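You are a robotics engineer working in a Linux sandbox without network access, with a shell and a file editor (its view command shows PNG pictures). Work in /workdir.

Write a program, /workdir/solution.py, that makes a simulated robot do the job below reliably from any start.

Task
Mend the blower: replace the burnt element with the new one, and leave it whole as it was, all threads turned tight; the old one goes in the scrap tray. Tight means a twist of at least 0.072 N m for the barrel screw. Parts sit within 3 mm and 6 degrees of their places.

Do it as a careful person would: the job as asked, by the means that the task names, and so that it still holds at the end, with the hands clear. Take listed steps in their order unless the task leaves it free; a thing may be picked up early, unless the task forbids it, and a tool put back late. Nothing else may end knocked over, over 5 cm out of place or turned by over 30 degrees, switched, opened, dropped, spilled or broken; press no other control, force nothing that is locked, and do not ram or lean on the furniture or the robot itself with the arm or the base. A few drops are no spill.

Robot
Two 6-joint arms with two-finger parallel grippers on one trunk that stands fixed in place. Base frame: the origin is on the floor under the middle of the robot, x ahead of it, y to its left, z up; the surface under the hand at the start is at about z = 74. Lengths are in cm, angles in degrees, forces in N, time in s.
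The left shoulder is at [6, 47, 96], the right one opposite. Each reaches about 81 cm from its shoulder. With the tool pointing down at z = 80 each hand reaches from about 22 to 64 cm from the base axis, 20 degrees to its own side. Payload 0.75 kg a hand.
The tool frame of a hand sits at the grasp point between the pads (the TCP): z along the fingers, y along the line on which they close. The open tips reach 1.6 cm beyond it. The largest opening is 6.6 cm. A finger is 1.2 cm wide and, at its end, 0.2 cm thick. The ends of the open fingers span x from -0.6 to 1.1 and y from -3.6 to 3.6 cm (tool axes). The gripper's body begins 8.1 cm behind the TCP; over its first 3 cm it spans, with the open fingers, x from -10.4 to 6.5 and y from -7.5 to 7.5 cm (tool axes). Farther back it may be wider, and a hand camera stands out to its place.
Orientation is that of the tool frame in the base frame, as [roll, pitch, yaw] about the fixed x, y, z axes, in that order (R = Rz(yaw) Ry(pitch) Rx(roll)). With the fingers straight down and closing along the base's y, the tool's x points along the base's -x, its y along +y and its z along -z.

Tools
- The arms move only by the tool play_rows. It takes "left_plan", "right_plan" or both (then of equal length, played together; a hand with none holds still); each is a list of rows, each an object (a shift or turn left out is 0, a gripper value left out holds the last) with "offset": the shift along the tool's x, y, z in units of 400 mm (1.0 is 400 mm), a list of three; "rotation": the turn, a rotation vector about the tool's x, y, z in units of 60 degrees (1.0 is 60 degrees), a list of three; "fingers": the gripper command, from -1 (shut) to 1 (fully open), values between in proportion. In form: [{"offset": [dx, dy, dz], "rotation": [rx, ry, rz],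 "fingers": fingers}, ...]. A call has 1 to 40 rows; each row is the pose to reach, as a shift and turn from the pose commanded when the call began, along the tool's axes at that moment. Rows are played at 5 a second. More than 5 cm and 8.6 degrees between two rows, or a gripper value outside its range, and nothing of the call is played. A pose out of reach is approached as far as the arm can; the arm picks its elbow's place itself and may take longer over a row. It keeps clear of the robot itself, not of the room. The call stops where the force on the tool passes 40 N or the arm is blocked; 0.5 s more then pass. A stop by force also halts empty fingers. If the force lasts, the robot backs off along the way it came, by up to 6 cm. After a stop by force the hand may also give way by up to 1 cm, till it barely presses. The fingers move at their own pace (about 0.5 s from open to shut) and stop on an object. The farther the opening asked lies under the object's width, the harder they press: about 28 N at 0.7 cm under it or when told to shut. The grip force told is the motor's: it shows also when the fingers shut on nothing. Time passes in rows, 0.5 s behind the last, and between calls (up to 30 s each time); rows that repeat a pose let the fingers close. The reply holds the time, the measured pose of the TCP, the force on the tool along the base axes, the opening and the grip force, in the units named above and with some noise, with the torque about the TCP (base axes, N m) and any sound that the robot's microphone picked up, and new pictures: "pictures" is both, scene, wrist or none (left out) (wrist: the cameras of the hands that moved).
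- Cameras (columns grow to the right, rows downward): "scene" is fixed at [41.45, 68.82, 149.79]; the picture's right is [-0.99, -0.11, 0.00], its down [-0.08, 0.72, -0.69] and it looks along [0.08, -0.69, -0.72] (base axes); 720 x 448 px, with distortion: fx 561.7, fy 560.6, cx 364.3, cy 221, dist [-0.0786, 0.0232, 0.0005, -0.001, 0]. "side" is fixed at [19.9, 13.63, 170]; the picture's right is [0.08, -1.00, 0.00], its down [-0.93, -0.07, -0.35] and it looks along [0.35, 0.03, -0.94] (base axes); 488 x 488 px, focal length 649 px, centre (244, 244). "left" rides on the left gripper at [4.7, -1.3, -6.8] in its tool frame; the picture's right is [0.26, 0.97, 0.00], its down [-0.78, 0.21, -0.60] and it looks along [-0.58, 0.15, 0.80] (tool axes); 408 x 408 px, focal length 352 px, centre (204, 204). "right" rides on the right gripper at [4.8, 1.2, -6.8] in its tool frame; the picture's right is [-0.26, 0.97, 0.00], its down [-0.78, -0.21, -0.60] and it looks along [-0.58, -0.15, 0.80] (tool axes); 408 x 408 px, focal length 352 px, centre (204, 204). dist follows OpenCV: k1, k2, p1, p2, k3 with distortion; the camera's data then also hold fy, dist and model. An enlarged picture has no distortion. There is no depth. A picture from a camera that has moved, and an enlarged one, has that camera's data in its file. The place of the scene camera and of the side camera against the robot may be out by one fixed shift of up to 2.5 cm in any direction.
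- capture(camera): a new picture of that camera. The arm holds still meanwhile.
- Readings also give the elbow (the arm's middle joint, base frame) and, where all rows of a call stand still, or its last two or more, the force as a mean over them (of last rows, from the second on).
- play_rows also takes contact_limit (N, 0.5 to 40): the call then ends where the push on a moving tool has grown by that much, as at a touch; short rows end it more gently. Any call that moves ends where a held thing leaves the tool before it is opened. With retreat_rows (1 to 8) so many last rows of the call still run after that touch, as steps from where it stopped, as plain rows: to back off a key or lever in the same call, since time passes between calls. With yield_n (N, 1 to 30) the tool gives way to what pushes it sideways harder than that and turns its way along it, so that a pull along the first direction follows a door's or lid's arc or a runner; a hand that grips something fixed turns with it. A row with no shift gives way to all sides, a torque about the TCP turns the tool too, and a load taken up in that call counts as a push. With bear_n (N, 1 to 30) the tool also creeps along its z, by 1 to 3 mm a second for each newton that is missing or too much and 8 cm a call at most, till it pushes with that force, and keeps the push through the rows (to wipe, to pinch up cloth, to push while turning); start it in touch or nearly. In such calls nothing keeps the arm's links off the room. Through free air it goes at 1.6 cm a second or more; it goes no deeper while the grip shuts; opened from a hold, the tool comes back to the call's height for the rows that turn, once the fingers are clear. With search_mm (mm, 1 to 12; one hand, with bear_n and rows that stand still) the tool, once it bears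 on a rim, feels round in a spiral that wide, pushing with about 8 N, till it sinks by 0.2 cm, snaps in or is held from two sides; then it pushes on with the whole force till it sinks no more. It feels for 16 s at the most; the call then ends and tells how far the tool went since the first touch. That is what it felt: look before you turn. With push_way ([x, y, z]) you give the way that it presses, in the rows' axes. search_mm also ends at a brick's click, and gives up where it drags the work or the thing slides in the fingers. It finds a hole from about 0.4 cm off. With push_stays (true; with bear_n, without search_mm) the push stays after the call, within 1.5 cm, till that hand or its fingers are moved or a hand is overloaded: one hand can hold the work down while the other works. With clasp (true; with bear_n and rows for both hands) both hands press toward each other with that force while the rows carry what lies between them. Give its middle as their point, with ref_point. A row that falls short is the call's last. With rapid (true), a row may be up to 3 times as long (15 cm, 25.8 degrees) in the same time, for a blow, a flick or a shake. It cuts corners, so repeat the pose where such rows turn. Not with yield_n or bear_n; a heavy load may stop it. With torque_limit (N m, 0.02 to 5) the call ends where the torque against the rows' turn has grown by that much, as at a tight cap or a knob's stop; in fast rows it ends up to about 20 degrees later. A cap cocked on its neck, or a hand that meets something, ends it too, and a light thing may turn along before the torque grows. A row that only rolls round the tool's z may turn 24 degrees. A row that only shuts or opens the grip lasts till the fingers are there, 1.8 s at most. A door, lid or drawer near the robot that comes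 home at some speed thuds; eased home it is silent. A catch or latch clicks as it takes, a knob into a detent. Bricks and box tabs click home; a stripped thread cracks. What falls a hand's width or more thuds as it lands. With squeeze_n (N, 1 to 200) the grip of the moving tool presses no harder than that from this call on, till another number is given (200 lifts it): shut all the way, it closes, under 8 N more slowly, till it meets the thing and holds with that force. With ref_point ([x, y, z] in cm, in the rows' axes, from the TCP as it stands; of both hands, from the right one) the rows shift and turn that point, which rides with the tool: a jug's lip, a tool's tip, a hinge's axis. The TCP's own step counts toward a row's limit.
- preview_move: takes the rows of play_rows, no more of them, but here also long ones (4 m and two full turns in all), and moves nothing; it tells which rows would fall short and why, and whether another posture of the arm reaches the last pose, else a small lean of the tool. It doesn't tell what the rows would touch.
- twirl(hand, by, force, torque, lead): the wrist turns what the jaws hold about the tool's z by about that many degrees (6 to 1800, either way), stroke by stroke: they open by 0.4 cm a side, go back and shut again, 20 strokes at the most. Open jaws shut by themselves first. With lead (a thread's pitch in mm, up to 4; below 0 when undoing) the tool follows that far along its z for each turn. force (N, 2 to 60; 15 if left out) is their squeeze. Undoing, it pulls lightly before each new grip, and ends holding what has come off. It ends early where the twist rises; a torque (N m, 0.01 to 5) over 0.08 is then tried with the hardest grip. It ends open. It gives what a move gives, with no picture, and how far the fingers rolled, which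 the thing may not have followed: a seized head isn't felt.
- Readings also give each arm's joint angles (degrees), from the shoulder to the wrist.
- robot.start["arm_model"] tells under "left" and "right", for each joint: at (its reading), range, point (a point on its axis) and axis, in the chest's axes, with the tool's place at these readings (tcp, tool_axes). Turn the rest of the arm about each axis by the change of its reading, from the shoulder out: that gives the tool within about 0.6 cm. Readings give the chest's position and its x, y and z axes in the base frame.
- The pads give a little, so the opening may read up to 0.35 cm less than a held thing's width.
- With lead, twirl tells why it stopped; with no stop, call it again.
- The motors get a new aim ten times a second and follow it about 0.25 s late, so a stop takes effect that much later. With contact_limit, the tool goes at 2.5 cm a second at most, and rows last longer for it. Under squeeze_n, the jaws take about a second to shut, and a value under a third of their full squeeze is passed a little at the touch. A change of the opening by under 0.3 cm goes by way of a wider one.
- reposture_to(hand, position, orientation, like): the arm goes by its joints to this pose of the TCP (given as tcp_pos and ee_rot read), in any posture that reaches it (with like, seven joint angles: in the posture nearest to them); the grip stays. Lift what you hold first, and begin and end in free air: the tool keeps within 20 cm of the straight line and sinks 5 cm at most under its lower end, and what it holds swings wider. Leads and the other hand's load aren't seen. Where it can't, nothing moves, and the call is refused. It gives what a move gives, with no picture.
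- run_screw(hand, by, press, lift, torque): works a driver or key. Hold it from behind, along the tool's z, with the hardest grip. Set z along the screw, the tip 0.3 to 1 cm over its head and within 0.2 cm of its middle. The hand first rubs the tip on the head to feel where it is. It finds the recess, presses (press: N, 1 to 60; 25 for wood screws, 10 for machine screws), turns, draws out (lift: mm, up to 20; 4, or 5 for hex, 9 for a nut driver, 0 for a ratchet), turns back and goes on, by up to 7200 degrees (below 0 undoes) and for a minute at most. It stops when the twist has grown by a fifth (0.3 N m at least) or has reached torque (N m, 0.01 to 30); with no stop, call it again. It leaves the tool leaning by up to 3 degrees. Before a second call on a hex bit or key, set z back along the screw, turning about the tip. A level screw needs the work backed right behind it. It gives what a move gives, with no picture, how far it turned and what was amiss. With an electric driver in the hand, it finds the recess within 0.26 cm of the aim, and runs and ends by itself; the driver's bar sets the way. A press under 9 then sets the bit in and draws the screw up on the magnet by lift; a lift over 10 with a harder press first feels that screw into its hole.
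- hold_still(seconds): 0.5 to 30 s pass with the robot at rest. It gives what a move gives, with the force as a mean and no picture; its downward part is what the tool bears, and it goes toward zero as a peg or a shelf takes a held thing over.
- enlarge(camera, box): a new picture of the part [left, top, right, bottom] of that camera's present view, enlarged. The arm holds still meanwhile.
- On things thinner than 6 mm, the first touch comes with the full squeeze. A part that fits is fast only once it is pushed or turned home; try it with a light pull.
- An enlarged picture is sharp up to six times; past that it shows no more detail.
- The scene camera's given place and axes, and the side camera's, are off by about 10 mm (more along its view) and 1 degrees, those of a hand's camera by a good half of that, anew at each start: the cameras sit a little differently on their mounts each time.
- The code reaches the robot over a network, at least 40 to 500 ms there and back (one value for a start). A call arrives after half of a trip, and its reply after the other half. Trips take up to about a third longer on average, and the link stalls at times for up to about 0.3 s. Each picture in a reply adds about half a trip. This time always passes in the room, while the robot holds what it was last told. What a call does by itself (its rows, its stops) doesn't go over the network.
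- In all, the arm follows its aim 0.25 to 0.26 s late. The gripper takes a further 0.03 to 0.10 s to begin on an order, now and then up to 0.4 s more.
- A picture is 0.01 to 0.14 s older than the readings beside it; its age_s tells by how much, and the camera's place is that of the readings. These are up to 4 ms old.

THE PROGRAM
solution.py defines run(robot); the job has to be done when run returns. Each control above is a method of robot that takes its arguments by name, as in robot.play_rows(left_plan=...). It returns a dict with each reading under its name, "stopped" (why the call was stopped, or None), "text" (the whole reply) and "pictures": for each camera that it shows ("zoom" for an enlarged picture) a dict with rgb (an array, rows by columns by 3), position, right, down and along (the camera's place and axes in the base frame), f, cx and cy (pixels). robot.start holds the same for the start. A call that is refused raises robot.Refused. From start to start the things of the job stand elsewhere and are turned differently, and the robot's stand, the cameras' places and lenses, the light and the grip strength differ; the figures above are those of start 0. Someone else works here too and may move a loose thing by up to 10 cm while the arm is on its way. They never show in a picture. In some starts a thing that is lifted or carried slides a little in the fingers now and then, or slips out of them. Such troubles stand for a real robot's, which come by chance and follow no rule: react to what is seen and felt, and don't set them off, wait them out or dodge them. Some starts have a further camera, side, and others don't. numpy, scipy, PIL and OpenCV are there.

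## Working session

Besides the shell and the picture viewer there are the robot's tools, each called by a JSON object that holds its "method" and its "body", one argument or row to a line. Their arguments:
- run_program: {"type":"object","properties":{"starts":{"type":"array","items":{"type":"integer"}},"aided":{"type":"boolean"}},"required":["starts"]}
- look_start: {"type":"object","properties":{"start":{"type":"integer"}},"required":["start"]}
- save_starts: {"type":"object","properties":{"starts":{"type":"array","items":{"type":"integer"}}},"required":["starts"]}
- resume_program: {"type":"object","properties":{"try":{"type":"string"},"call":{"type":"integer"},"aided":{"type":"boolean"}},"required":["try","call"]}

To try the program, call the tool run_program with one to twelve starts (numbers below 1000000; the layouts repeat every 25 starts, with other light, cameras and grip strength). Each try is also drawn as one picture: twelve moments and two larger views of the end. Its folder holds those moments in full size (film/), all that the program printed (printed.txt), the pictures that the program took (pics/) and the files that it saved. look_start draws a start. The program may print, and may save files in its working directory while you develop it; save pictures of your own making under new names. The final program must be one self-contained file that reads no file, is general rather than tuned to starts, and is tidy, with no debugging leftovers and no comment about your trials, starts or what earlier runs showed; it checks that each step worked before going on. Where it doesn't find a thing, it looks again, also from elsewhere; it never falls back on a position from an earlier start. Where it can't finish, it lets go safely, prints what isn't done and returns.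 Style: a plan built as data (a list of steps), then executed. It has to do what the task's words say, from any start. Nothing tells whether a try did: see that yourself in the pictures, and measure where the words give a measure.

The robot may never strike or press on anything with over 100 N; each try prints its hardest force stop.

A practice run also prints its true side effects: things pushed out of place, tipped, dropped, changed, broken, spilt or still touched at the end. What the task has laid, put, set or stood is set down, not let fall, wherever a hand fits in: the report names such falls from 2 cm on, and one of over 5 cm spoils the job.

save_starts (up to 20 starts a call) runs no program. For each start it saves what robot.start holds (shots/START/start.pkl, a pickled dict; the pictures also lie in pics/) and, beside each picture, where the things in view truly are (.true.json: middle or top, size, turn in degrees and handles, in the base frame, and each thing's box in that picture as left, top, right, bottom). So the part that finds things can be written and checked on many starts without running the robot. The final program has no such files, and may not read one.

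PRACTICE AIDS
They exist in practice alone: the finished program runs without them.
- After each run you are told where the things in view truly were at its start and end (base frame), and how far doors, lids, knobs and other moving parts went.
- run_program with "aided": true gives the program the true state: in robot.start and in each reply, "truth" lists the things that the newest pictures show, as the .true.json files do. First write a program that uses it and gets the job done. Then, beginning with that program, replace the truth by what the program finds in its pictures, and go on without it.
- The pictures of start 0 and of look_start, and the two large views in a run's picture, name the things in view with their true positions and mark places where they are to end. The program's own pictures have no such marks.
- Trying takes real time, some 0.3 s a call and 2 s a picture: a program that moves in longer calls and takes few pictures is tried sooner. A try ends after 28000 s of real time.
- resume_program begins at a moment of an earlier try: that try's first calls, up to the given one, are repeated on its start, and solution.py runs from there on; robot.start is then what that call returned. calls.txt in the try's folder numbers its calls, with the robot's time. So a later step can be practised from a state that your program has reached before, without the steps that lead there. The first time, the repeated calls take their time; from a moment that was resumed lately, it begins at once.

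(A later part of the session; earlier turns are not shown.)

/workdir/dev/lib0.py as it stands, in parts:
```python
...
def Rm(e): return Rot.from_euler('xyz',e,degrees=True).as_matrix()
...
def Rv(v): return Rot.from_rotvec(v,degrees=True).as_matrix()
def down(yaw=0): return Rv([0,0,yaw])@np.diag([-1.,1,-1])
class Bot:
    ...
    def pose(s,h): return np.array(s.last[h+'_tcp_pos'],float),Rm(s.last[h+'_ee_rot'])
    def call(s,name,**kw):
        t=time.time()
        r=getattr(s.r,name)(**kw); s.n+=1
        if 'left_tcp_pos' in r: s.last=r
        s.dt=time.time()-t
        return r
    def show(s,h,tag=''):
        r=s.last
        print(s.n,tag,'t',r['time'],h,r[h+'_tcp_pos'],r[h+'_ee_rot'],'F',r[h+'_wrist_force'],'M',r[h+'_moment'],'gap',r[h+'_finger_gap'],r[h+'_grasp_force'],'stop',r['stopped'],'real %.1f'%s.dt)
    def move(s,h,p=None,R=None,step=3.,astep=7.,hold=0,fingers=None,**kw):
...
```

```bash
cd /workdir; head -42 runs/005_start0/printed.txt | cut -c1-700; ls runs/005_start0/pics; python3 -c "
from PIL import Image
import glob
fs=sorted(glob.glob('runs/005_start0/pics/0*_left.png'))[1:]+sorted(glob.glob('runs/005_start0/pics/0*_zoom.png'))
W=Image.new('RGB',(408*4,408*2))
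for i,f in enumerate(fs): W.paste(Image.open(f),(408*(i%4),408*(i//4)))
W.save('pics/a.png')
"
```

```text
/workdir/runs/005_start0
<class 'list'> [{'name': 'steel barrel', 'centre': [45.5, 24.0, 88.1], 'size': [7.3, 3.3, 7.5], 'yaw': -90.0, 'tilt': 0, 'foot_top_z': [84.4, 91.9]}, {'name': 'heat guard', 'centre': [45.5, 24.0, 87.3], 'size': [8.2, 8.2, 5.8], 'yaw': -90.0, 'tilt': 0, 'foot_top_z': [84.4, 90.2]}, {'name': 'new element', 'centre': [54.9, 2.4, 76.1], 'size': [2.3, 2.3, 6.1], 'yaw': -71.0, 'tilt': 90, 'foot_top_z': [74.5, 77.6]}, {'name': 'nozzle', 'centre': [45.5, 24.0, 93.5], 'size': [3.3, 3.3, 4.4], 'yaw': -90.0, 'tilt': 0, '
1  t 1.3 left [41.73, 24.2, 108.08] [-179.9, 0.0, 180.0] F [-9.8, 6.5, -5.7] M [-0.17, -0.22, -0.03] gap 6.6 0.0 stop None real 1.0
time: 1.3
left_tcp_pos: [41.73, 24.2, 108.08]
left_ee_rot: [-179.9, 0.0, 180.0]
left_wrist_force: [-9.8, 6.5, -5.7]
left_moment: [-0.17, -0.22, -0.03]
left_finger_gap: 6.6
left_grasp_force: 0.0
left_joint angles: [32.5, 13.2, 0.0, 68.7, 0.1, 98.0, 32.4]
left_elbow: [16.7, 40.2, 123.81]
right_tcp_pos: [28.54, -4.03, 106.32]
right_ee_rot: [-179.1, -0.5, -179.8]
right_wrist_force: [-3.8, -4.9, -3.9]
right_moment: [0.11, -0.19, -0.02]
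right_finger_gap: 6.6
right_grasp_force: 0.0
right_joint angles: [62.3, 28.9, 0.0, 47.9, 0.1, 104.4, 62.0]
right_elbow: [15.18, -29.6, 119.4]
left joints allow a turn about the tool's z of: [200.0, -140.0]
chest position: [-0.01, 0.02, 96.0]
chest axes: [[1.0, 0.0, 0.0], [0.0, 1.0, 0.0], [0.0, 0.0, 1.0]]
dict_keys(['stopped', 'text', 'time', 'left_tcp_pos', 'left_ee_rot', 'left_wrist_force', 'left_moment', 'left_finger_gap', 'left_grasp_force', 'left_joint angles', 'left_elbow', 'right_tcp_pos', 'right_ee_rot', 'right_wrist_force', 'right_moment', 'right_finger_gap', 'right_grasp_force', 'right_joint angles', 'right_elbow', "left joints allow a turn about the tool's z of", 'chest position', 'chest axes', 'truth', 'pictures'])
2 [42, 24, 104] t 2.3 left [41.94, 23.99, 104.34] [180.0, 0.2, -180.0] F [2.8, -1.4, 3.7] M [0.11, 0.23, -0.01] gap 6.6 0.0 stop None real 0.5
3 [43, 24, 104] t 3.1 left [42.73, 23.84, 103.99] [180.0, 0.1, -180.0] F [-9.9, 5.5, -5.0] M [-0.24, -0.21, 0.0] gap 6.6 0.1 stop None real 0.4
4 [43.2, 24, 104] t 3.8 left [42.99, 23.76, 104.07] [180.0, 0.1, 179.9] F [-10.1, 5.4, -3.8] M [-0.19, -0.24, 0.04] gap 6.6 0.1 stop None real 0.4
5 [43.4, 24, 104] t 4.6 left [43.14, 23.79, 104.02] [179.9, 0.1, 179.9] F [-10.2, 5.8, -4.8] M [-0.21, -0.22, 0.02] gap 6.6 0.0 stop None real 0.4
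6 [43.6, 24, 104] t 5.4 left [43.38, 23.8, 104.02] [179.9, 0.1, -180.0] F [-10.0, 5.7, -5.0] M [-0.18, -0.16, 0.01] gap 6.6 0.0 stop None real 0.4
7 [43.4, 24, 104] t 6.1 left [43.43, 23.81, 103.99] [179.9, 0.1, -180.0] F [-1.5, 1.9, -0.1] M [-0.1, -0.04, 0.0] gap 6.6 0.0 stop None real 0.7
8 [43.2, 24, 104] t 6.9 left [43.38, 23.87, 103.86] [179.8, -0.1, 180.0] F [7.1, -4.3, 3.4] M [0.03, 0.19, 0.01] gap 6.6 0.0 stop None real 0.4
9 [43, 24, 104] t 7.6 left [43.28, 23.92, 103.73] [179.6, -0.4, -180.0] F [9.2, -5.3, 4.1] M [0.06, 0.19, 0.01] gap 6.6 0.0 stop None real 0.4
10 [43, 24.2, 104] t 8.4 left [43.17, 24.0, 103.45] [179.4, -0.7, -180.0] F [11.5, -7.7, 3.1] M [0.12, 0.24, 0.03] gap 6.6 0.0 stop None real 0.4
11 [43, 24.4, 104] t 9.2 left [43.13, 24.14, 103.33] [179.4, -0.8, 180.0] F [12.1, -8.4, 3.5] M [0.12, 0.25, -0.02] gap 6.6 0.0 stop None real 0.4
12 [43, 24.6, 104] t 9.9 left [43.09, 24.36, 103.37] [179.4, -0.8, 180.0] F [12.3, -7.9, 3.7] M [0.13, 0.24, 0.02] gap 6.6 0.0 stop None real 0.4
13 [43, 24.4, 104] t 10.7 left [43.08, 24.41, 103.38] [179.4, -0.7, 180.0] F [4.0, -2.7, -0.5] M [0.03, 0.13, 0.01] gap 6.6 0.0 stop None real 0.4
14 [43, 24.2, 104] t 11.5 left [43.07, 24.39, 103.4] [179.4, -0.7, 180.0] F [0.4, 0.1, -3.7] M [-0.02, 0.04, -0.03] gap 6.6 0.0 stop None real 0.7
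15 [43, 24, 104] t 12.2 left [43.02, 24.14, 103.55] [179.6, -0.5, 180.0] F [-4.4, 2.3, -4.6] M [-0.12, -0.13, -0.01] gap 6.6 0.0 stop None real 0.4
16 [43, 24, 104.2] t 13.0 left [43.08, 24.1, 103.86] [179.7, -0.3, 180.0] F [-5.8, 3.5, -4.9] M [-0.16, -0.21, 0.05] gap 6.6 0.2 stop None real 0.5
17 [43, 24, 104.4] t 13.8 left [43.05, 24.11, 103.99] [179.6, -0.4, -180.0] F [-5.0, 3.4, -4.4] M [-0.16, -0.2, -0.03] gap 6.6 0.1 stop None real 0.4
18 [43, 24, 104.6] t 14.5 left [43.06, 24.09, 104.14] [179.6, -0.4, -180.0] F [-3.1, 2.3, -4.2] M [-0.18, -0.2, -0.02] gap 6.6 0.1 stop None real 0.4
19 [43, 24, 104.4] t 15.3 left [43.06, 24.09, 104.16] [179.6, -0.4, -180.0] F [-4.4, 3.3, -4.7] M [-0.09, -0.05, -0.02] gap 6.6 0.1 stop None real 0.4
000_left.json
000_left.png
000_right.json
000_right.png
000_scene.json
000_scene.png
000_side.json
000_side.png
001_left.json
001_left.png
027_left.json
027_left.png
028_left.json
028_left.png
030_left.json
030_left.png
031_left.json
031_left.png
040_left.json
040_left.png
041_zoom.json
041_zoom.png
042_scene.json
042_scene.png
```

View /workdir/pics/a.png

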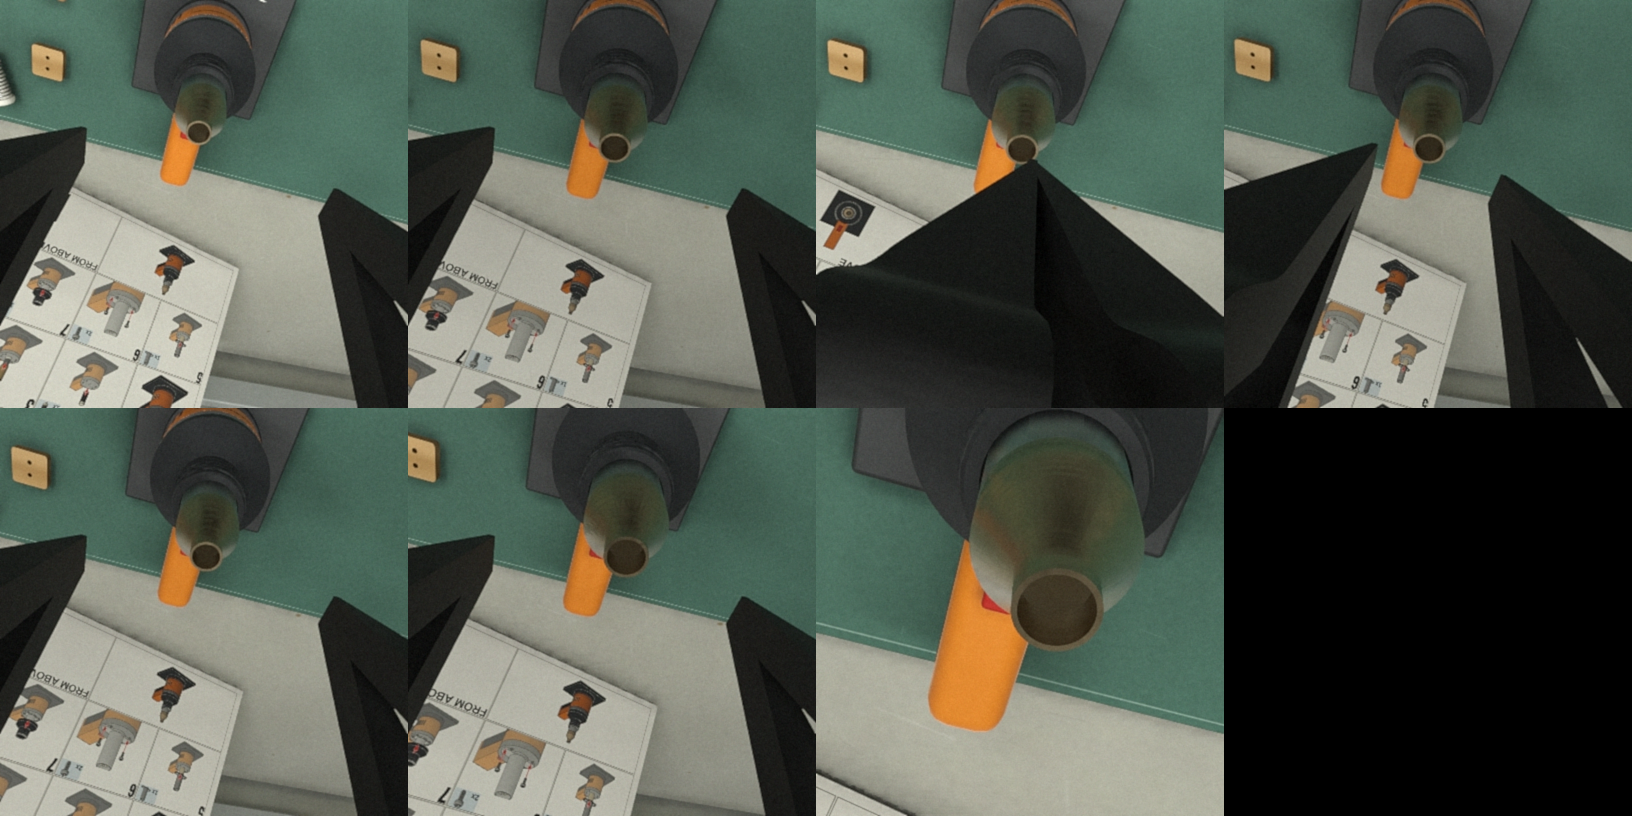

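```bash
cd /workdir; python3 -c "
import pickle,sys
sys.path.insert(0,'dev')
from lib0 import *
np.set_printoptions(precision=3)
for i in range(30):
    s=pickle.load(open(f'shots/{i}/start.pkl','rb'))
    o=[]
    for h in ('left','right'):
        p=s['pictures'][h];R=Rm(s[h+'_ee_rot'])
        o+=[R.T@(p['position']-s[h+'_tcp_pos']),R.T@p['along'],p['f'],p['cx'],p.get('dist'),p['rgb'].shape[0]]
    print(i,*o,s['pictures']['scene']['f'],s['pictures']['side']['f'],s['pictures']['side'].get('dist'), s['arm_model']['left']['point'][1], s['left_ee_rot'],s['right_ee_rot'])
"
python3 -c "
from PIL import Image
W=Image.new('RGB',(272*7,272*4))
for i in range(28): W.paste(Image.open(f'/workdir/shots/{i}/pics/000_left.png').resize((272,272)),(272*(i%7),272*(i//7)))
W.save('/workdir/pics/a.png')
"
```

```text
0 [ 4.752 -1.233 -6.671] [-0.577  0.151  0.802] 352.2 204.0 None 408 [ 4.815  1.15  -6.777] [-0.578 -0.153  0.802] 352.2 204.0 None 408 561.7 649.0 None [6.0, 47.0, 0.0] [179.6, -0.7, 180.0] [-179.1, -0.5, -179.8]
1 [ 4.728 -1.251 -6.689] [-0.577  0.153  0.802] 352.2 204.0 None 408 [ 4.711  1.311 -6.814] [-0.576 -0.152  0.803] 352.2 204.0 None 408 477.6 670.4 None [6.0, 47.0, 0.0] [179.7, -0.7, 179.8] [-179.2, -0.3, -179.8]
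2 [ 4.737 -1.247 -6.616] [-0.578  0.152  0.802] 352.2 204.0 None 408 [ 4.852  1.308 -6.809] [-0.577 -0.154  0.802] 352.2 204.0 None 408 542.8 550.0 None [6.0, 47.0, 0.0] [179.3, -0.6, 179.9] [-179.1, -0.5, -179.7]
3 [ 4.746 -1.248 -6.662] [-0.577  0.153  0.802] 352.2 204.0 None 408 [ 4.795  1.252 -6.797] [-0.577 -0.153  0.803] 352.2 204.0 None 408 561.7 614.8 None [6.0, 47.0, 0.0] [179.4, -0.5, 179.9] [-179.2, -0.5, -179.8]
4 [ 4.706 -1.249 -6.643] [-0.576  0.154  0.803] 352.2 204.0 None 408 [ 4.805  1.292 -6.817] [-0.576 -0.152  0.803] 352.2 204.0 None 408 561.7 623.8 None [6.0, 47.0, 0.0] [179.4, -0.5, 179.9] [-179.2, -0.5, -179.8]
5 [ 4.764 -1.285 -6.675] [-0.575  0.153  0.804] 352.2 204.0 None 408 [ 4.773  1.191 -6.834] [-0.576 -0.152  0.803] 352.2 204.0 None 408 489.9 670.4 None [6.0, 47.0, 0.0] [179.3, -0.5, 179.8] [-179.2, -0.4, -179.8]
6 [ 4.72  -1.302 -6.594] [-0.577  0.152  0.803] 352.2 204.0 None 408 [ 4.73   1.34  -6.796] [-0.577 -0.152  0.802] 352.2 204.0 None 408 486.4 651.4 None [6.0, 47.0, 0.0] [179.6, -0.8, 179.9] [-179.3, -0.5, -179.6]
7 [ 4.788 -1.249 -6.664] [-0.576  0.154  0.803] 352.2 204.0 None 408 [ 4.763  1.2   -6.806] [-0.577 -0.153  0.803] 352.2 204.0 None 408 561.7 629.3 None [6.0, 47.0, 0.0] [179.4, -0.6, 179.9] [-179.2, -0.5, -179.7]
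8 [ 4.707 -1.267 -6.627] [-0.577  0.151  0.803] 352.2 204.0 None 408 [ 4.729  1.345 -6.778] [-0.576 -0.153  0.803] 352.2 204.0 None 408 462.8 670.4 None [6.0, 47.0, 0.0] [179.3, -0.6, 179.9] [-179.3, -0.6, -179.9]
9 [ 4.729 -1.211 -6.604] [-0.577  0.154  0.802] 352.2 204.0 None 408 [ 4.834  1.332 -6.837] [-0.577 -0.152  0.802] 352.2 204.0 None 408 458.5 568.5 None [6.0, 47.0, 0.0] [179.5, -0.7, 179.9] [-179.3, -0.6, -179.7]
10 [ 4.779 -1.302 -6.651] [-0.579  0.154  0.801] 352.2 204.0 None 408 [ 4.708  1.294 -6.769] [-0.578 -0.152  0.802] 352.2 204.0 None 408 505.6 670.4 None [6.0, 47.0, 0.0] [179.6, -0.7, 179.9] [-179.3, -0.7, -179.8]
11 [ 4.757 -1.277 -6.657] [-0.577  0.152  0.803] 352.2 204.0 None 408 [ 4.704  1.272 -6.778] [-0.578 -0.152  0.802] 352.2 204.0 None 408 561.7 670.4 None [6.0, 47.0, 0.0] [179.3, -0.6, 179.9] [-179.2, -0.5, -179.8]
12 [ 4.748 -1.228 -6.694] [-0.578  0.151  0.802] 352.2 204.0 None 408 [ 4.793  1.21  -6.807] [-0.578 -0.153  0.802] 352.2 204.0 None 408 561.7 472.7 None [6.0, 47.0, 0.0] [179.4, -0.6, 179.9] [-179.1, -0.4, -179.8]
13 [ 4.787 -1.27  -6.632] [-0.576  0.153  0.803] 352.2 204.0 None 408 [ 4.694  1.22  -6.789] [-0.576 -0.152  0.803] 352.2 204.0 None 408 561.7 670.4 None [6.0, 47.0, 0.0] [179.5, -0.6, 179.9] [-179.2, -0.6, -179.7]
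14 [ 4.74  -1.209 -6.636] [-0.577  0.154  0.802] 352.2 204.0 None 408 [ 4.814  1.28  -6.778] [-0.577 -0.152  0.803] 352.2 204.0 None 408 464.8 670.4 None [6.0, 47.0, 0.0] [179.5, -0.3, 179.8] [-179.2, -0.6, -179.7]
15 [ 4.733 -1.212 -6.668] [-0.577  0.153  0.802] 352.2 204.0 None 408 [ 4.802  1.3   -6.797] [-0.577 -0.153  0.803] 352.2 204.0 None 408 561.7 670.4 None [6.0, 47.0, 0.0] [-178.8, -1.2, -179.9] [-179.2, -0.5, -179.7]
16 [ 4.815 -1.284 -6.649] [-0.578  0.154  0.802] 352.2 204.0 None 408 [ 4.743  1.162 -6.794] [-0.577 -0.153  0.802] 352.2 204.0 None 408 439.1 566.5 None [6.0, 47.0, 0.0] [179.2, -0.6, 179.8] [-179.2, -0.4, -179.8]
17 [ 4.728 -1.276 -6.697] [-0.577  0.154  0.802] 352.2 204.0 None 408 [ 4.892  1.315 -6.713] [-0.576 -0.152  0.803] 352.2 204.0 None 408 561.7 670.4 None [6.0, 47.0, 0.0] [179.3, -0.6, 179.9] [-179.3, -0.4, -179.8]
18 [ 4.79  -1.27  -6.644] [-0.578  0.153  0.801] 352.2 204.0 None 408 [ 4.682  1.176 -6.791] [-0.577 -0.153  0.803] 352.2 204.0 None 408 500.5 626.4 None [6.0, 47.0, 0.0] [179.4, -0.6, -180.0] [-179.1, -0.6, -179.6]
19 [ 4.749 -1.253 -6.659] [-0.577  0.152  0.802] 352.2 204.0 None 408 [ 4.715  1.159 -6.808] [-0.578 -0.154  0.802] 352.2 204.0 None 408 561.7 578.8 None [6.0, 47.0, 0.0] [179.7, -0.7, 179.9] [-179.2, -0.6, -179.7]
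20 [ 4.748 -1.24  -6.662] [-0.578  0.153  0.802] 352.2 204.0 None 408 [ 4.828  1.262 -6.82 ] [-0.577 -0.153  0.802] 352.2 204.0 None 408 489.4 670.4 None [6.0, 47.0, 0.0] [179.5, -0.6, 179.9] [-179.4, -0.4, -179.6]
21 [ 4.809 -1.29  -6.673] [-0.577  0.151  0.802] 352.2 204.0 None 408 [ 4.695  1.262 -6.788] [-0.576 -0.155  0.802] 352.2 204.0 None 408 482.9 498.3 None [6.0, 47.0, 0.0] [179.5, -0.7, 179.9] [-179.2, -0.5, -179.8]
22 [ 4.766 -1.27  -6.67 ] [-0.575  0.153  0.804] 352.2 204.0 None 408 [ 4.731  1.197 -6.806] [-0.575 -0.153  0.804] 352.2 204.0 None 408 490.3 670.4 None [6.0, 47.0, 0.0] [179.5, -0.5, 179.9] [-179.5, -0.3, -179.8]
23 [ 4.775 -1.283 -6.636] [-0.577  0.152  0.802] 352.2 204.0 None 408 [ 4.642  1.281 -6.796] [-0.577 -0.153  0.803] 352.2 204.0 None 408 447.3 670.4 None [6.0, 47.0, 0.0] [-178.8, -1.2, -179.8] [-179.3, -0.5, -179.7]
24 [ 4.795 -1.331 -6.56 ] [-0.577  0.154  0.802] 352.2 204.0 None 408 [ 4.683  1.311 -6.816] [-0.577 -0.152  0.802] 352.2 204.0 None 408 487.0 565.5 None [6.0, 47.0, 0.0] [179.5, -0.5, 179.9] [-179.2, -0.4, -179.8]
25 [ 4.722 -1.267 -6.657] [-0.578  0.153  0.802] 352.2 204.0 None 408 [ 4.824  1.309 -6.781] [-0.577 -0.152  0.802] 352.2 204.0 None 408 561.7 553.6 None [6.0, 47.0, 0.0] [179.8, -0.7, 180.0] [-179.1, -0.6, -179.7]
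26 [ 4.776 -1.209 -6.622] [-0.577  0.152  0.802] 352.2 204.0 None 408 [ 4.781  1.198 -6.786] [-0.576 -0.153  0.803] 352.2 204.0 None 408 532.8 521.9 None [6.0, 47.0, 0.0] [179.4, -0.5, 179.9] [-179.1, -0.4, -179.7]
27 [ 4.756 -1.277 -6.665] [-0.577  0.152  0.802] 352.2 204.0 None 408 [ 4.726  1.329 -6.813] [-0.576 -0.152  0.803] 352.2 204.0 None 408 561.7 582.4 None [6.0, 47.0, 0.0] [179.3, -0.5, 179.9] [-179.1, -0.6, -179.8]
28 [ 4.732 -1.215 -6.659] [-0.577  0.152  0.803] 352.2 204.0 None 408 [ 4.832  1.228 -6.798] [-0.578 -0.154  0.801] 352.2 204.0 None 408 512.2 475.1 None [6.0, 47.0, 0.0] [179.7, -0.7, -180.0] [-179.1, -0.5, -179.7]
29 [ 4.778 -1.257 -6.686] [-0.577  0.152  0.803] 352.2 204.0 None 408 [ 4.703  1.211 -6.795] [-0.576 -0.155  0.803] 352.2 204.0 None 408 561.7 670.4 None [6.0, 47.0, 0.0] [179.3, -0.6, 179.9] [-179.3, -0.5, -179.7]
```

View /workdir/pics/a.png

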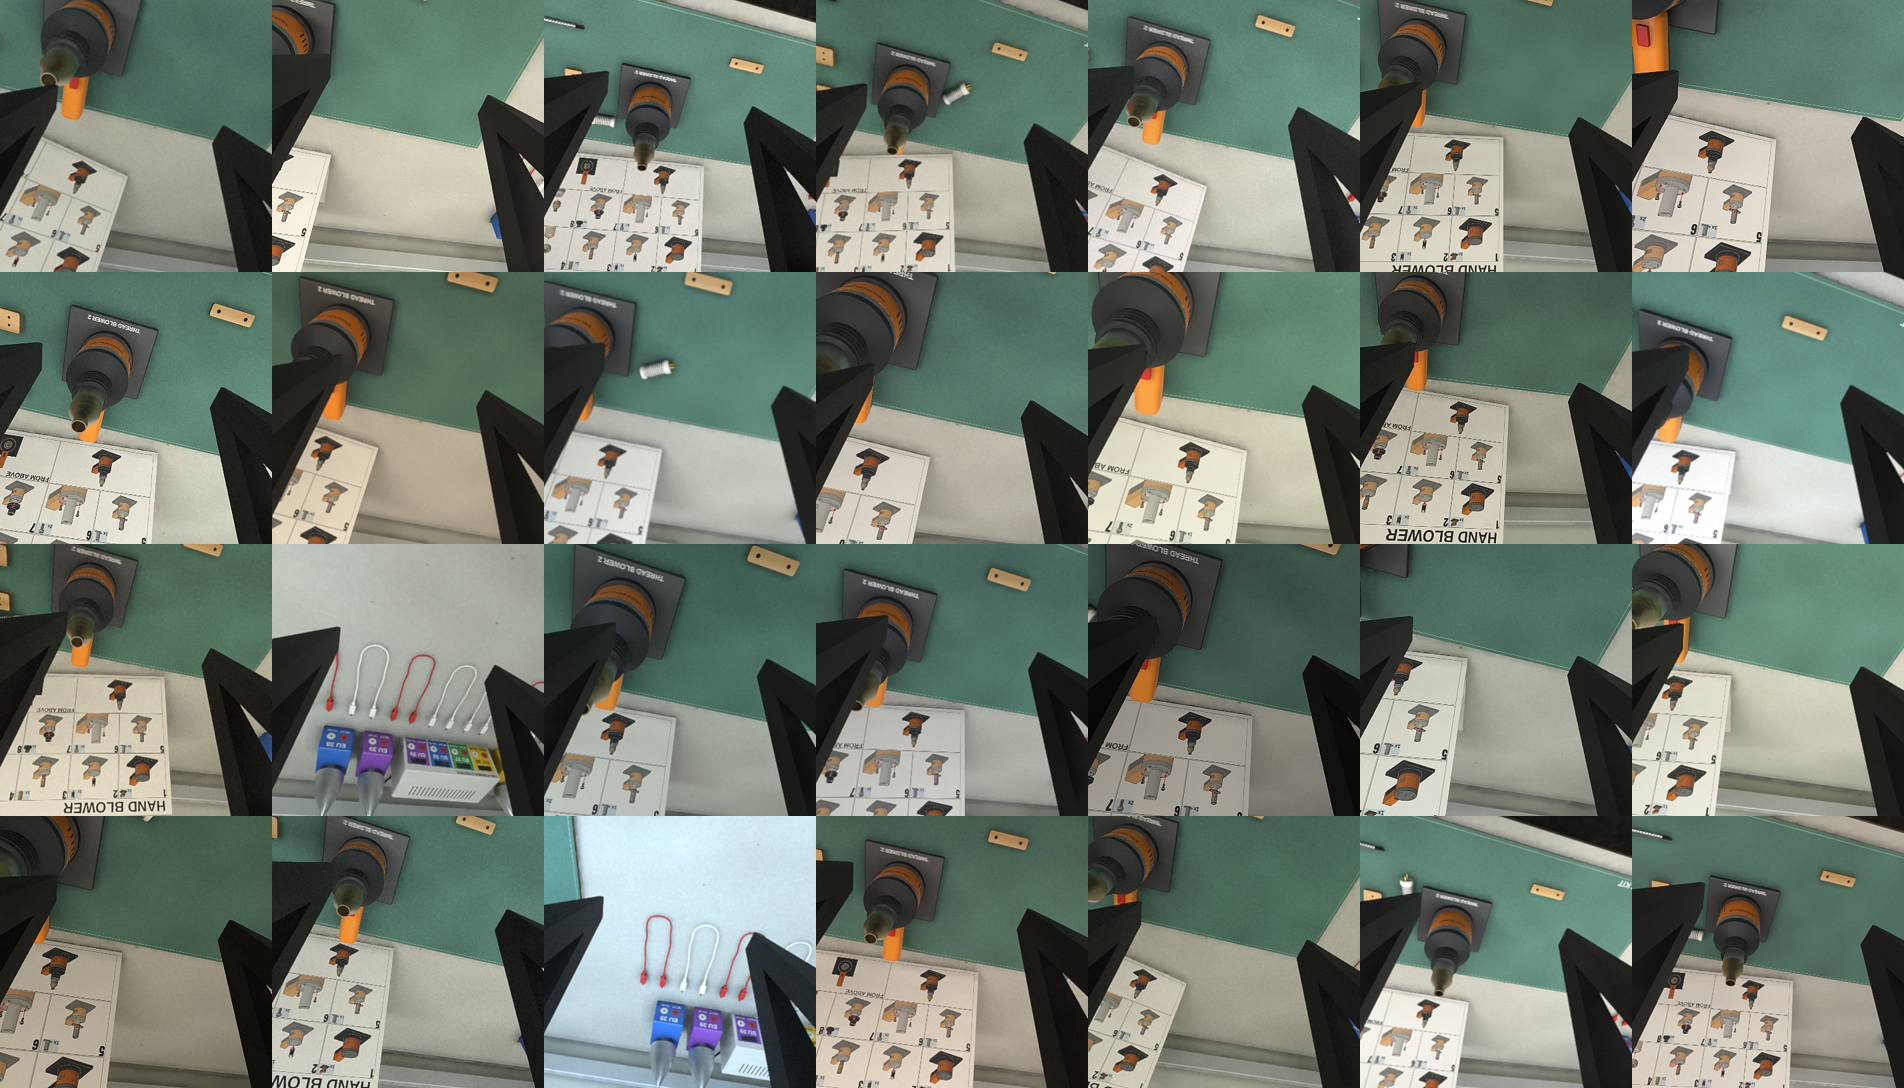

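```bash
cd /workdir; cat >> dev/lib0.py <<'E'
class Cam:
    def __init__(s,p):
        s.C=np.array(p['position'],float); R=np.array([p['right'],p['down'],p['along']],float).T
        U,_,V=np.linalg.svd(R); s.R=U@V; s.f=p['f']; s.c=np.array([p['cx'],p['cy']],float); s.rgb=p.get('rgb')
    def proj(s,X):
        Y=(np.asarray(X,float)-s.C)@s.R
        return s.f*Y[...,:2]/Y[...,2:]+s.c
    def ray(s,uv):
        d=(np.asarray(uv,float)-s.c)/s.f
        d=np.concatenate([d,np.ones(d.shape[:-1]+(1,))],-1)@s.R.T
        return d/np.linalg.norm(d,axis=-1,keepdims=True)
    def onz(s,uv,z):
        d=s.ray(uv); return s.C+d*((z-s.C[2])/d[...,2:])
def slim(r): return {k:v for k,v in r.items() if k not in('pictures','text')}
def zoom_at(b,cam,full,X,size):
    u=Cam(full).proj(X); h=size/2
    box=[float(u[0]-h),float(u[1]-h),float(u[0]+h),float(u[1]+h)]
    return b.call('enlarge',camera=cam,box=box)['pictures']['zoom']
E
cat > solution.py <<'E'
import sys,os; sys.path.insert(0,'/workdir/dev')
from lib0 import *
def run(robot):
    b=Bot(robot); h='left'; D=[]
    side=robot.start['pictures']['side']
    b.move('right',[30,-25,108],down(0))
    # gripper shape: tool level, pointing along -y
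    R0=Rv([-70,0,0])@down(0)
    b.move(h,[40,20,112],down(0))
    G=[]
    for roll in (0,90):
      for f in (1,-1):
        R=Rv([-90,0,0])@down(0)@Rv([0,0,roll])
        b.move(h,[42,5,115],R,fingers=f,hold=3); b.show(h)
        p,Q=b.pose(h)
        z=zoom_at(b,'side',side,p-Q[:,2]*6,260); G.append((slim(b.last),z))
        z=zoom_at(b,'side',side,p-Q[:,2]*2,110); G.append((slim(b.last),z))
    pickle.dump(G,open('grip.pkl','wb'))
    b.move(h,[38,24,112],down(0),fingers=1)
    rng=np.random.default_rng(0)
    def shot():
        r=b.call('capture',camera=h); D.append((slim(b.last),r['pictures'][h]))
    B=np.array([45.5,24,84.])
    for yaw in (0,-45,-90,-135,-90,0,45,90,135,45):
      for k in range(5):
        tilt=rng.uniform(-1,1,3)*[20,20,0]+[0,12,0]
        R=Rv([0,0,yaw])@Rv(tilt)@down(0)
        # camera axis toward the blower
        d=rng.uniform(27,36)
        ax=R@np.array([-0.38,0.15,0.91])
        C=B+rng.uniform(-2,2,3)-ax*d
        p=C-R@np.array([4.75,-1.25,-6.66])
        if p[2]<101: p-=ax*(101-p[2])/abs(ax[2])
        b.move(h,p,R,hold=2); b.show(h); shot()
    pickle.dump(D,open('views.pkl','wb'))
E
```

```text
(no output)
```

{"method": "run_program", "body": {
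  "starts": [0],
  "aided": true
}}

```text
start 0: the program ran to its end; ended at 117 s after 115 calls; force stops 0; side effects: none; picture: runs/006_start0/film.png
truly, at the start (base frame, cm): steel barrel middle [45.5, 24.0, 88.1], turned -90.0 degrees; heat guard middle [45.5, 24.0, 87.3], turned -90.0 degrees; new element middle [54.9, 2.4, 76.1], turned -71.0 degrees; nozzle middle [45.5, 24.0, 93.5], turned -90.0 degrees; scrap tray top [51.0, -6.0, 75.3], turned -90.0 degrees; cross screwdriver middle [34.0, 0.0, 76.4], turned 90.0 degrees; hand blower middle [49.2, 24.0, 79.8], turned -90.0 degrees; blower kit board middle [44.0, 24.0, 74.9], turned -90.0 degrees; scrap tray middle [51.0, -6.0, 76.3], turned -90.0 degrees
truly, at the end (base frame, cm): ceramic diffuser middle [45.5, 24.0, 90.4], turned -90.0 degrees; steel barrel middle [45.5, 24.0, 88.1], turned -90.0 degrees; heat guard middle [45.5, 24.0, 87.3], turned -90.0 degrees; new element middle [54.9, 2.4, 76.1], turned -71.0 degrees; nozzle middle [45.5, 24.0, 93.5], turned -90.0 degrees; burnt element middle [45.5, 24.0, 86.6], turned -90.0 degrees; scrap tray top [51.0, -6.0, 75.3], turned -90.0 degrees; hand blower middle [49.2, 24.0, 79.8], turned -90.0 degrees; blower kit board middle [44.0, 24.0, 74.9], turned -90.0 degrees; cross screwdriver middle [34.0, 0.0, 76.4], turned 90.0 degrees; blower leaflet middle [80.6, 15.7, 87.3], turned -108.0 degrees; scrap tray middle [51.0, -6.0, 76.3], turned -90.0 degrees
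 6.58 0.0 stop None real 0.8
80  t 83.2 left [50.14, 23.24, 104.95] [-180.0, -24.6, -143.1] F [-4.6, 1.6, -0.7] M [-0.09, -0.05, 0.01] gap 6.58 0.0 stop None real 0.6
82  t 85.0 left [44.61, 26.3, 103.85] [-165.0, -20.2, -143.7] F [0.3, 0.5, -3.0] M [0.16, 0.24, -0.11] gap 6.58 0.0 stop None real 0.8
84  t 86.6 left [51.81, 32.66, 110.37] [-161.9, -37.4, -149.6] F [-10.1, -0.1, -3.4] M [0.0, 0.14, -0.14] gap 6.58 0.1 stop None real 1.0
86  t 89.0 left [49.84, 28.64, 100.68] [-178.6, -32.9, -96.5] F [14.5, -2.0, 1.3] M [-0.1, 0.22, -0.17] gap 6.58 0.1 stop None real 1.3
88  t 90.3 left [55.72, 28.91, 104.02] [165.4, -37.7, -92.8] F [-12.0, 1.0, -2.2] M [-0.02, -0.11, 0.08] gap 6.58 0.0 stop None real 0.6
90  t 91.8 left [51.06, 31.66, 106.15] [174.9, -38.5, -95.3] F [-10.7, 1.4, -4.4] M [-0.07, -0.23, 0.15] gap 6.58 0.2 stop None real 0.8
92  t 93.9 left [47.91, 22.96, 100.05] [-175.3, -10.5, -94.8] F [12.8, -7.2, 2.0] M [0.03, 0.29, -0.05] gap 6.58 0.0 stop None real 1.0
94  t 96.0 left [50.49, 35.27, 108.41] [179.6, -39.2, -96.3] F [-12.1, 0.3, -5.7] M [0.12, -0.21, 0.21] gap 6.58 0.1 stop None real 1.0
96  t 98.4 left [46.63, 34.27, 102.66] [172.8, -36.7, -45.8] F [10.2, -0.1, 1.7] M [0.07, 0.2, -0.16] gap 6.58 0.1 stop None real 1.1
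98  t 99.8 left [47.97, 33.43, 102.22] [162.6, -29.7, -45.4] F [-8.8, 1.1, -2.9] M [-0.08, -0.23, 0.18] gap 6.58 0.1 stop None real 0.7
100  t 101.5 left [46.58, 33.52, 109.34] [175.9, -29.8, -46.8] F [2.3, -0.3, -4.2] M [-0.03, 0.26, -0.12] gap 6.58 0.0 stop None real 0.8
102  t 103.4 left [54.77, 26.16, 107.26] [171.9, -9.6, -49.5] F [2.1, -0.3, 1.9] M [-0.06, -0.06, -0.02] gap 6.58 0.0 stop None real 0.8
104  t 105.1 left [55.81, 32.49, 101.32] [153.8, -20.3, -46.4] F [9.7, -1.0, 1.2] M [0.1, -0.07, 0.07] gap 6.58 0.0 stop None real 0.7
106  t 108.9 left [44.75, 32.23, 101.15] [-148.0, -25.1, -148.5] F [10.9, -0.6, 0.6] M [-0.06, 0.23, -0.17] gap 6.58 0.0 stop None real 1.6
108  t 111.2 left [41.76, 18.01, 102.49] [179.4, -0.4, -139.6] F [-10.4, 7.4, -4.7] M [-0.25, -0.19, -0.06] gap 6.58 0.1 stop None real 1.0
110  t 113.4 left [45.16, 32.17, 106.14] [-154.5, -33.0, -150.5] F [-11.1, 0.2, -4.4] M [0.12, -0.25, 0.18] gap 6.58 0.0 stop None real 1.0
112  t 115.3 left [45.25, 24.36, 106.87] [-175.8, -19.1, -142.3] F [-10.7, 4.6, -5.9] M [-0.15, -0.2, 0.04] gap 6.58 0.1 stop None real 0.8
114  t 116.5 left [46.83, 25.57, 105.04] [-171.0, -21.6, -143.2] F [12.8, -4.1, 2.5] M [0.16, 0.16, -0.1] gap 6.58 0.0 stop None real 0.5
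```

```bash
cd /workdir; cat > dev/mont.py <<'E'
import sys,glob,numpy as np,cv2
def mont(ims,out,cols=4,size=None,labels=None,gamma=1):
    ims=[cv2.imread(i)[...,::-1] if isinstance(i,str) else i for i in ims]
    size=size or max(max(i.shape[:2]) for i in ims)
    rows=(len(ims)+cols-1)//cols
    W=np.zeros((rows*size,cols*size,3),np.uint8)
    for k,i in enumerate(ims):
        s=size/max(i.shape[:2]); i=cv2.resize(np.ascontiguousarray(i),(int(i.shape[1]*s+1e-6),int(i.shape[0]*s+1e-6)),interpolation=cv2.INTER_AREA if s<1 else cv2.INTER_CUBIC)
        if gamma!=1: i=(255*(i/255.)**gamma).astype(np.uint8)
        if i.ndim==2: i=np.dstack([i]*3)
        i=i.copy(); cv2.putText(i,str(labels[k] if labels else k),(3,14),0,.45,(255,255,0),1)
        W[k//cols*size:k//cols*size+i.shape[0],k%cols*size:k%cols*size+i.shape[1]]=i
    cv2.imwrite(out,W[...,::-1])
if __name__=='__main__':
    import os
    fs=sys.argv[3:]
    mont(fs,'/workdir/pics/a.png',int(sys.argv[1]),int(sys.argv[2]),[os.path.basename(f)[:-4] for f in fs],float(os.environ.get('G',1)))
E
R=$(ls -d runs/* | tail -1); python3 -c "
import sys,pickle; sys.path.insert(0,'dev')
from mont import *
G=pickle.load(open('$R/grip.pkl','rb')); mont([g[1]['rgb'] for g in G],'pics/a.png',4,gamma=.6)
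D=pickle.load(open('$R/views.pkl','rb')); mont([g[1]['rgb'] for g in D],'pics/b.png',10,190)
"
```

```text
(no output)
```

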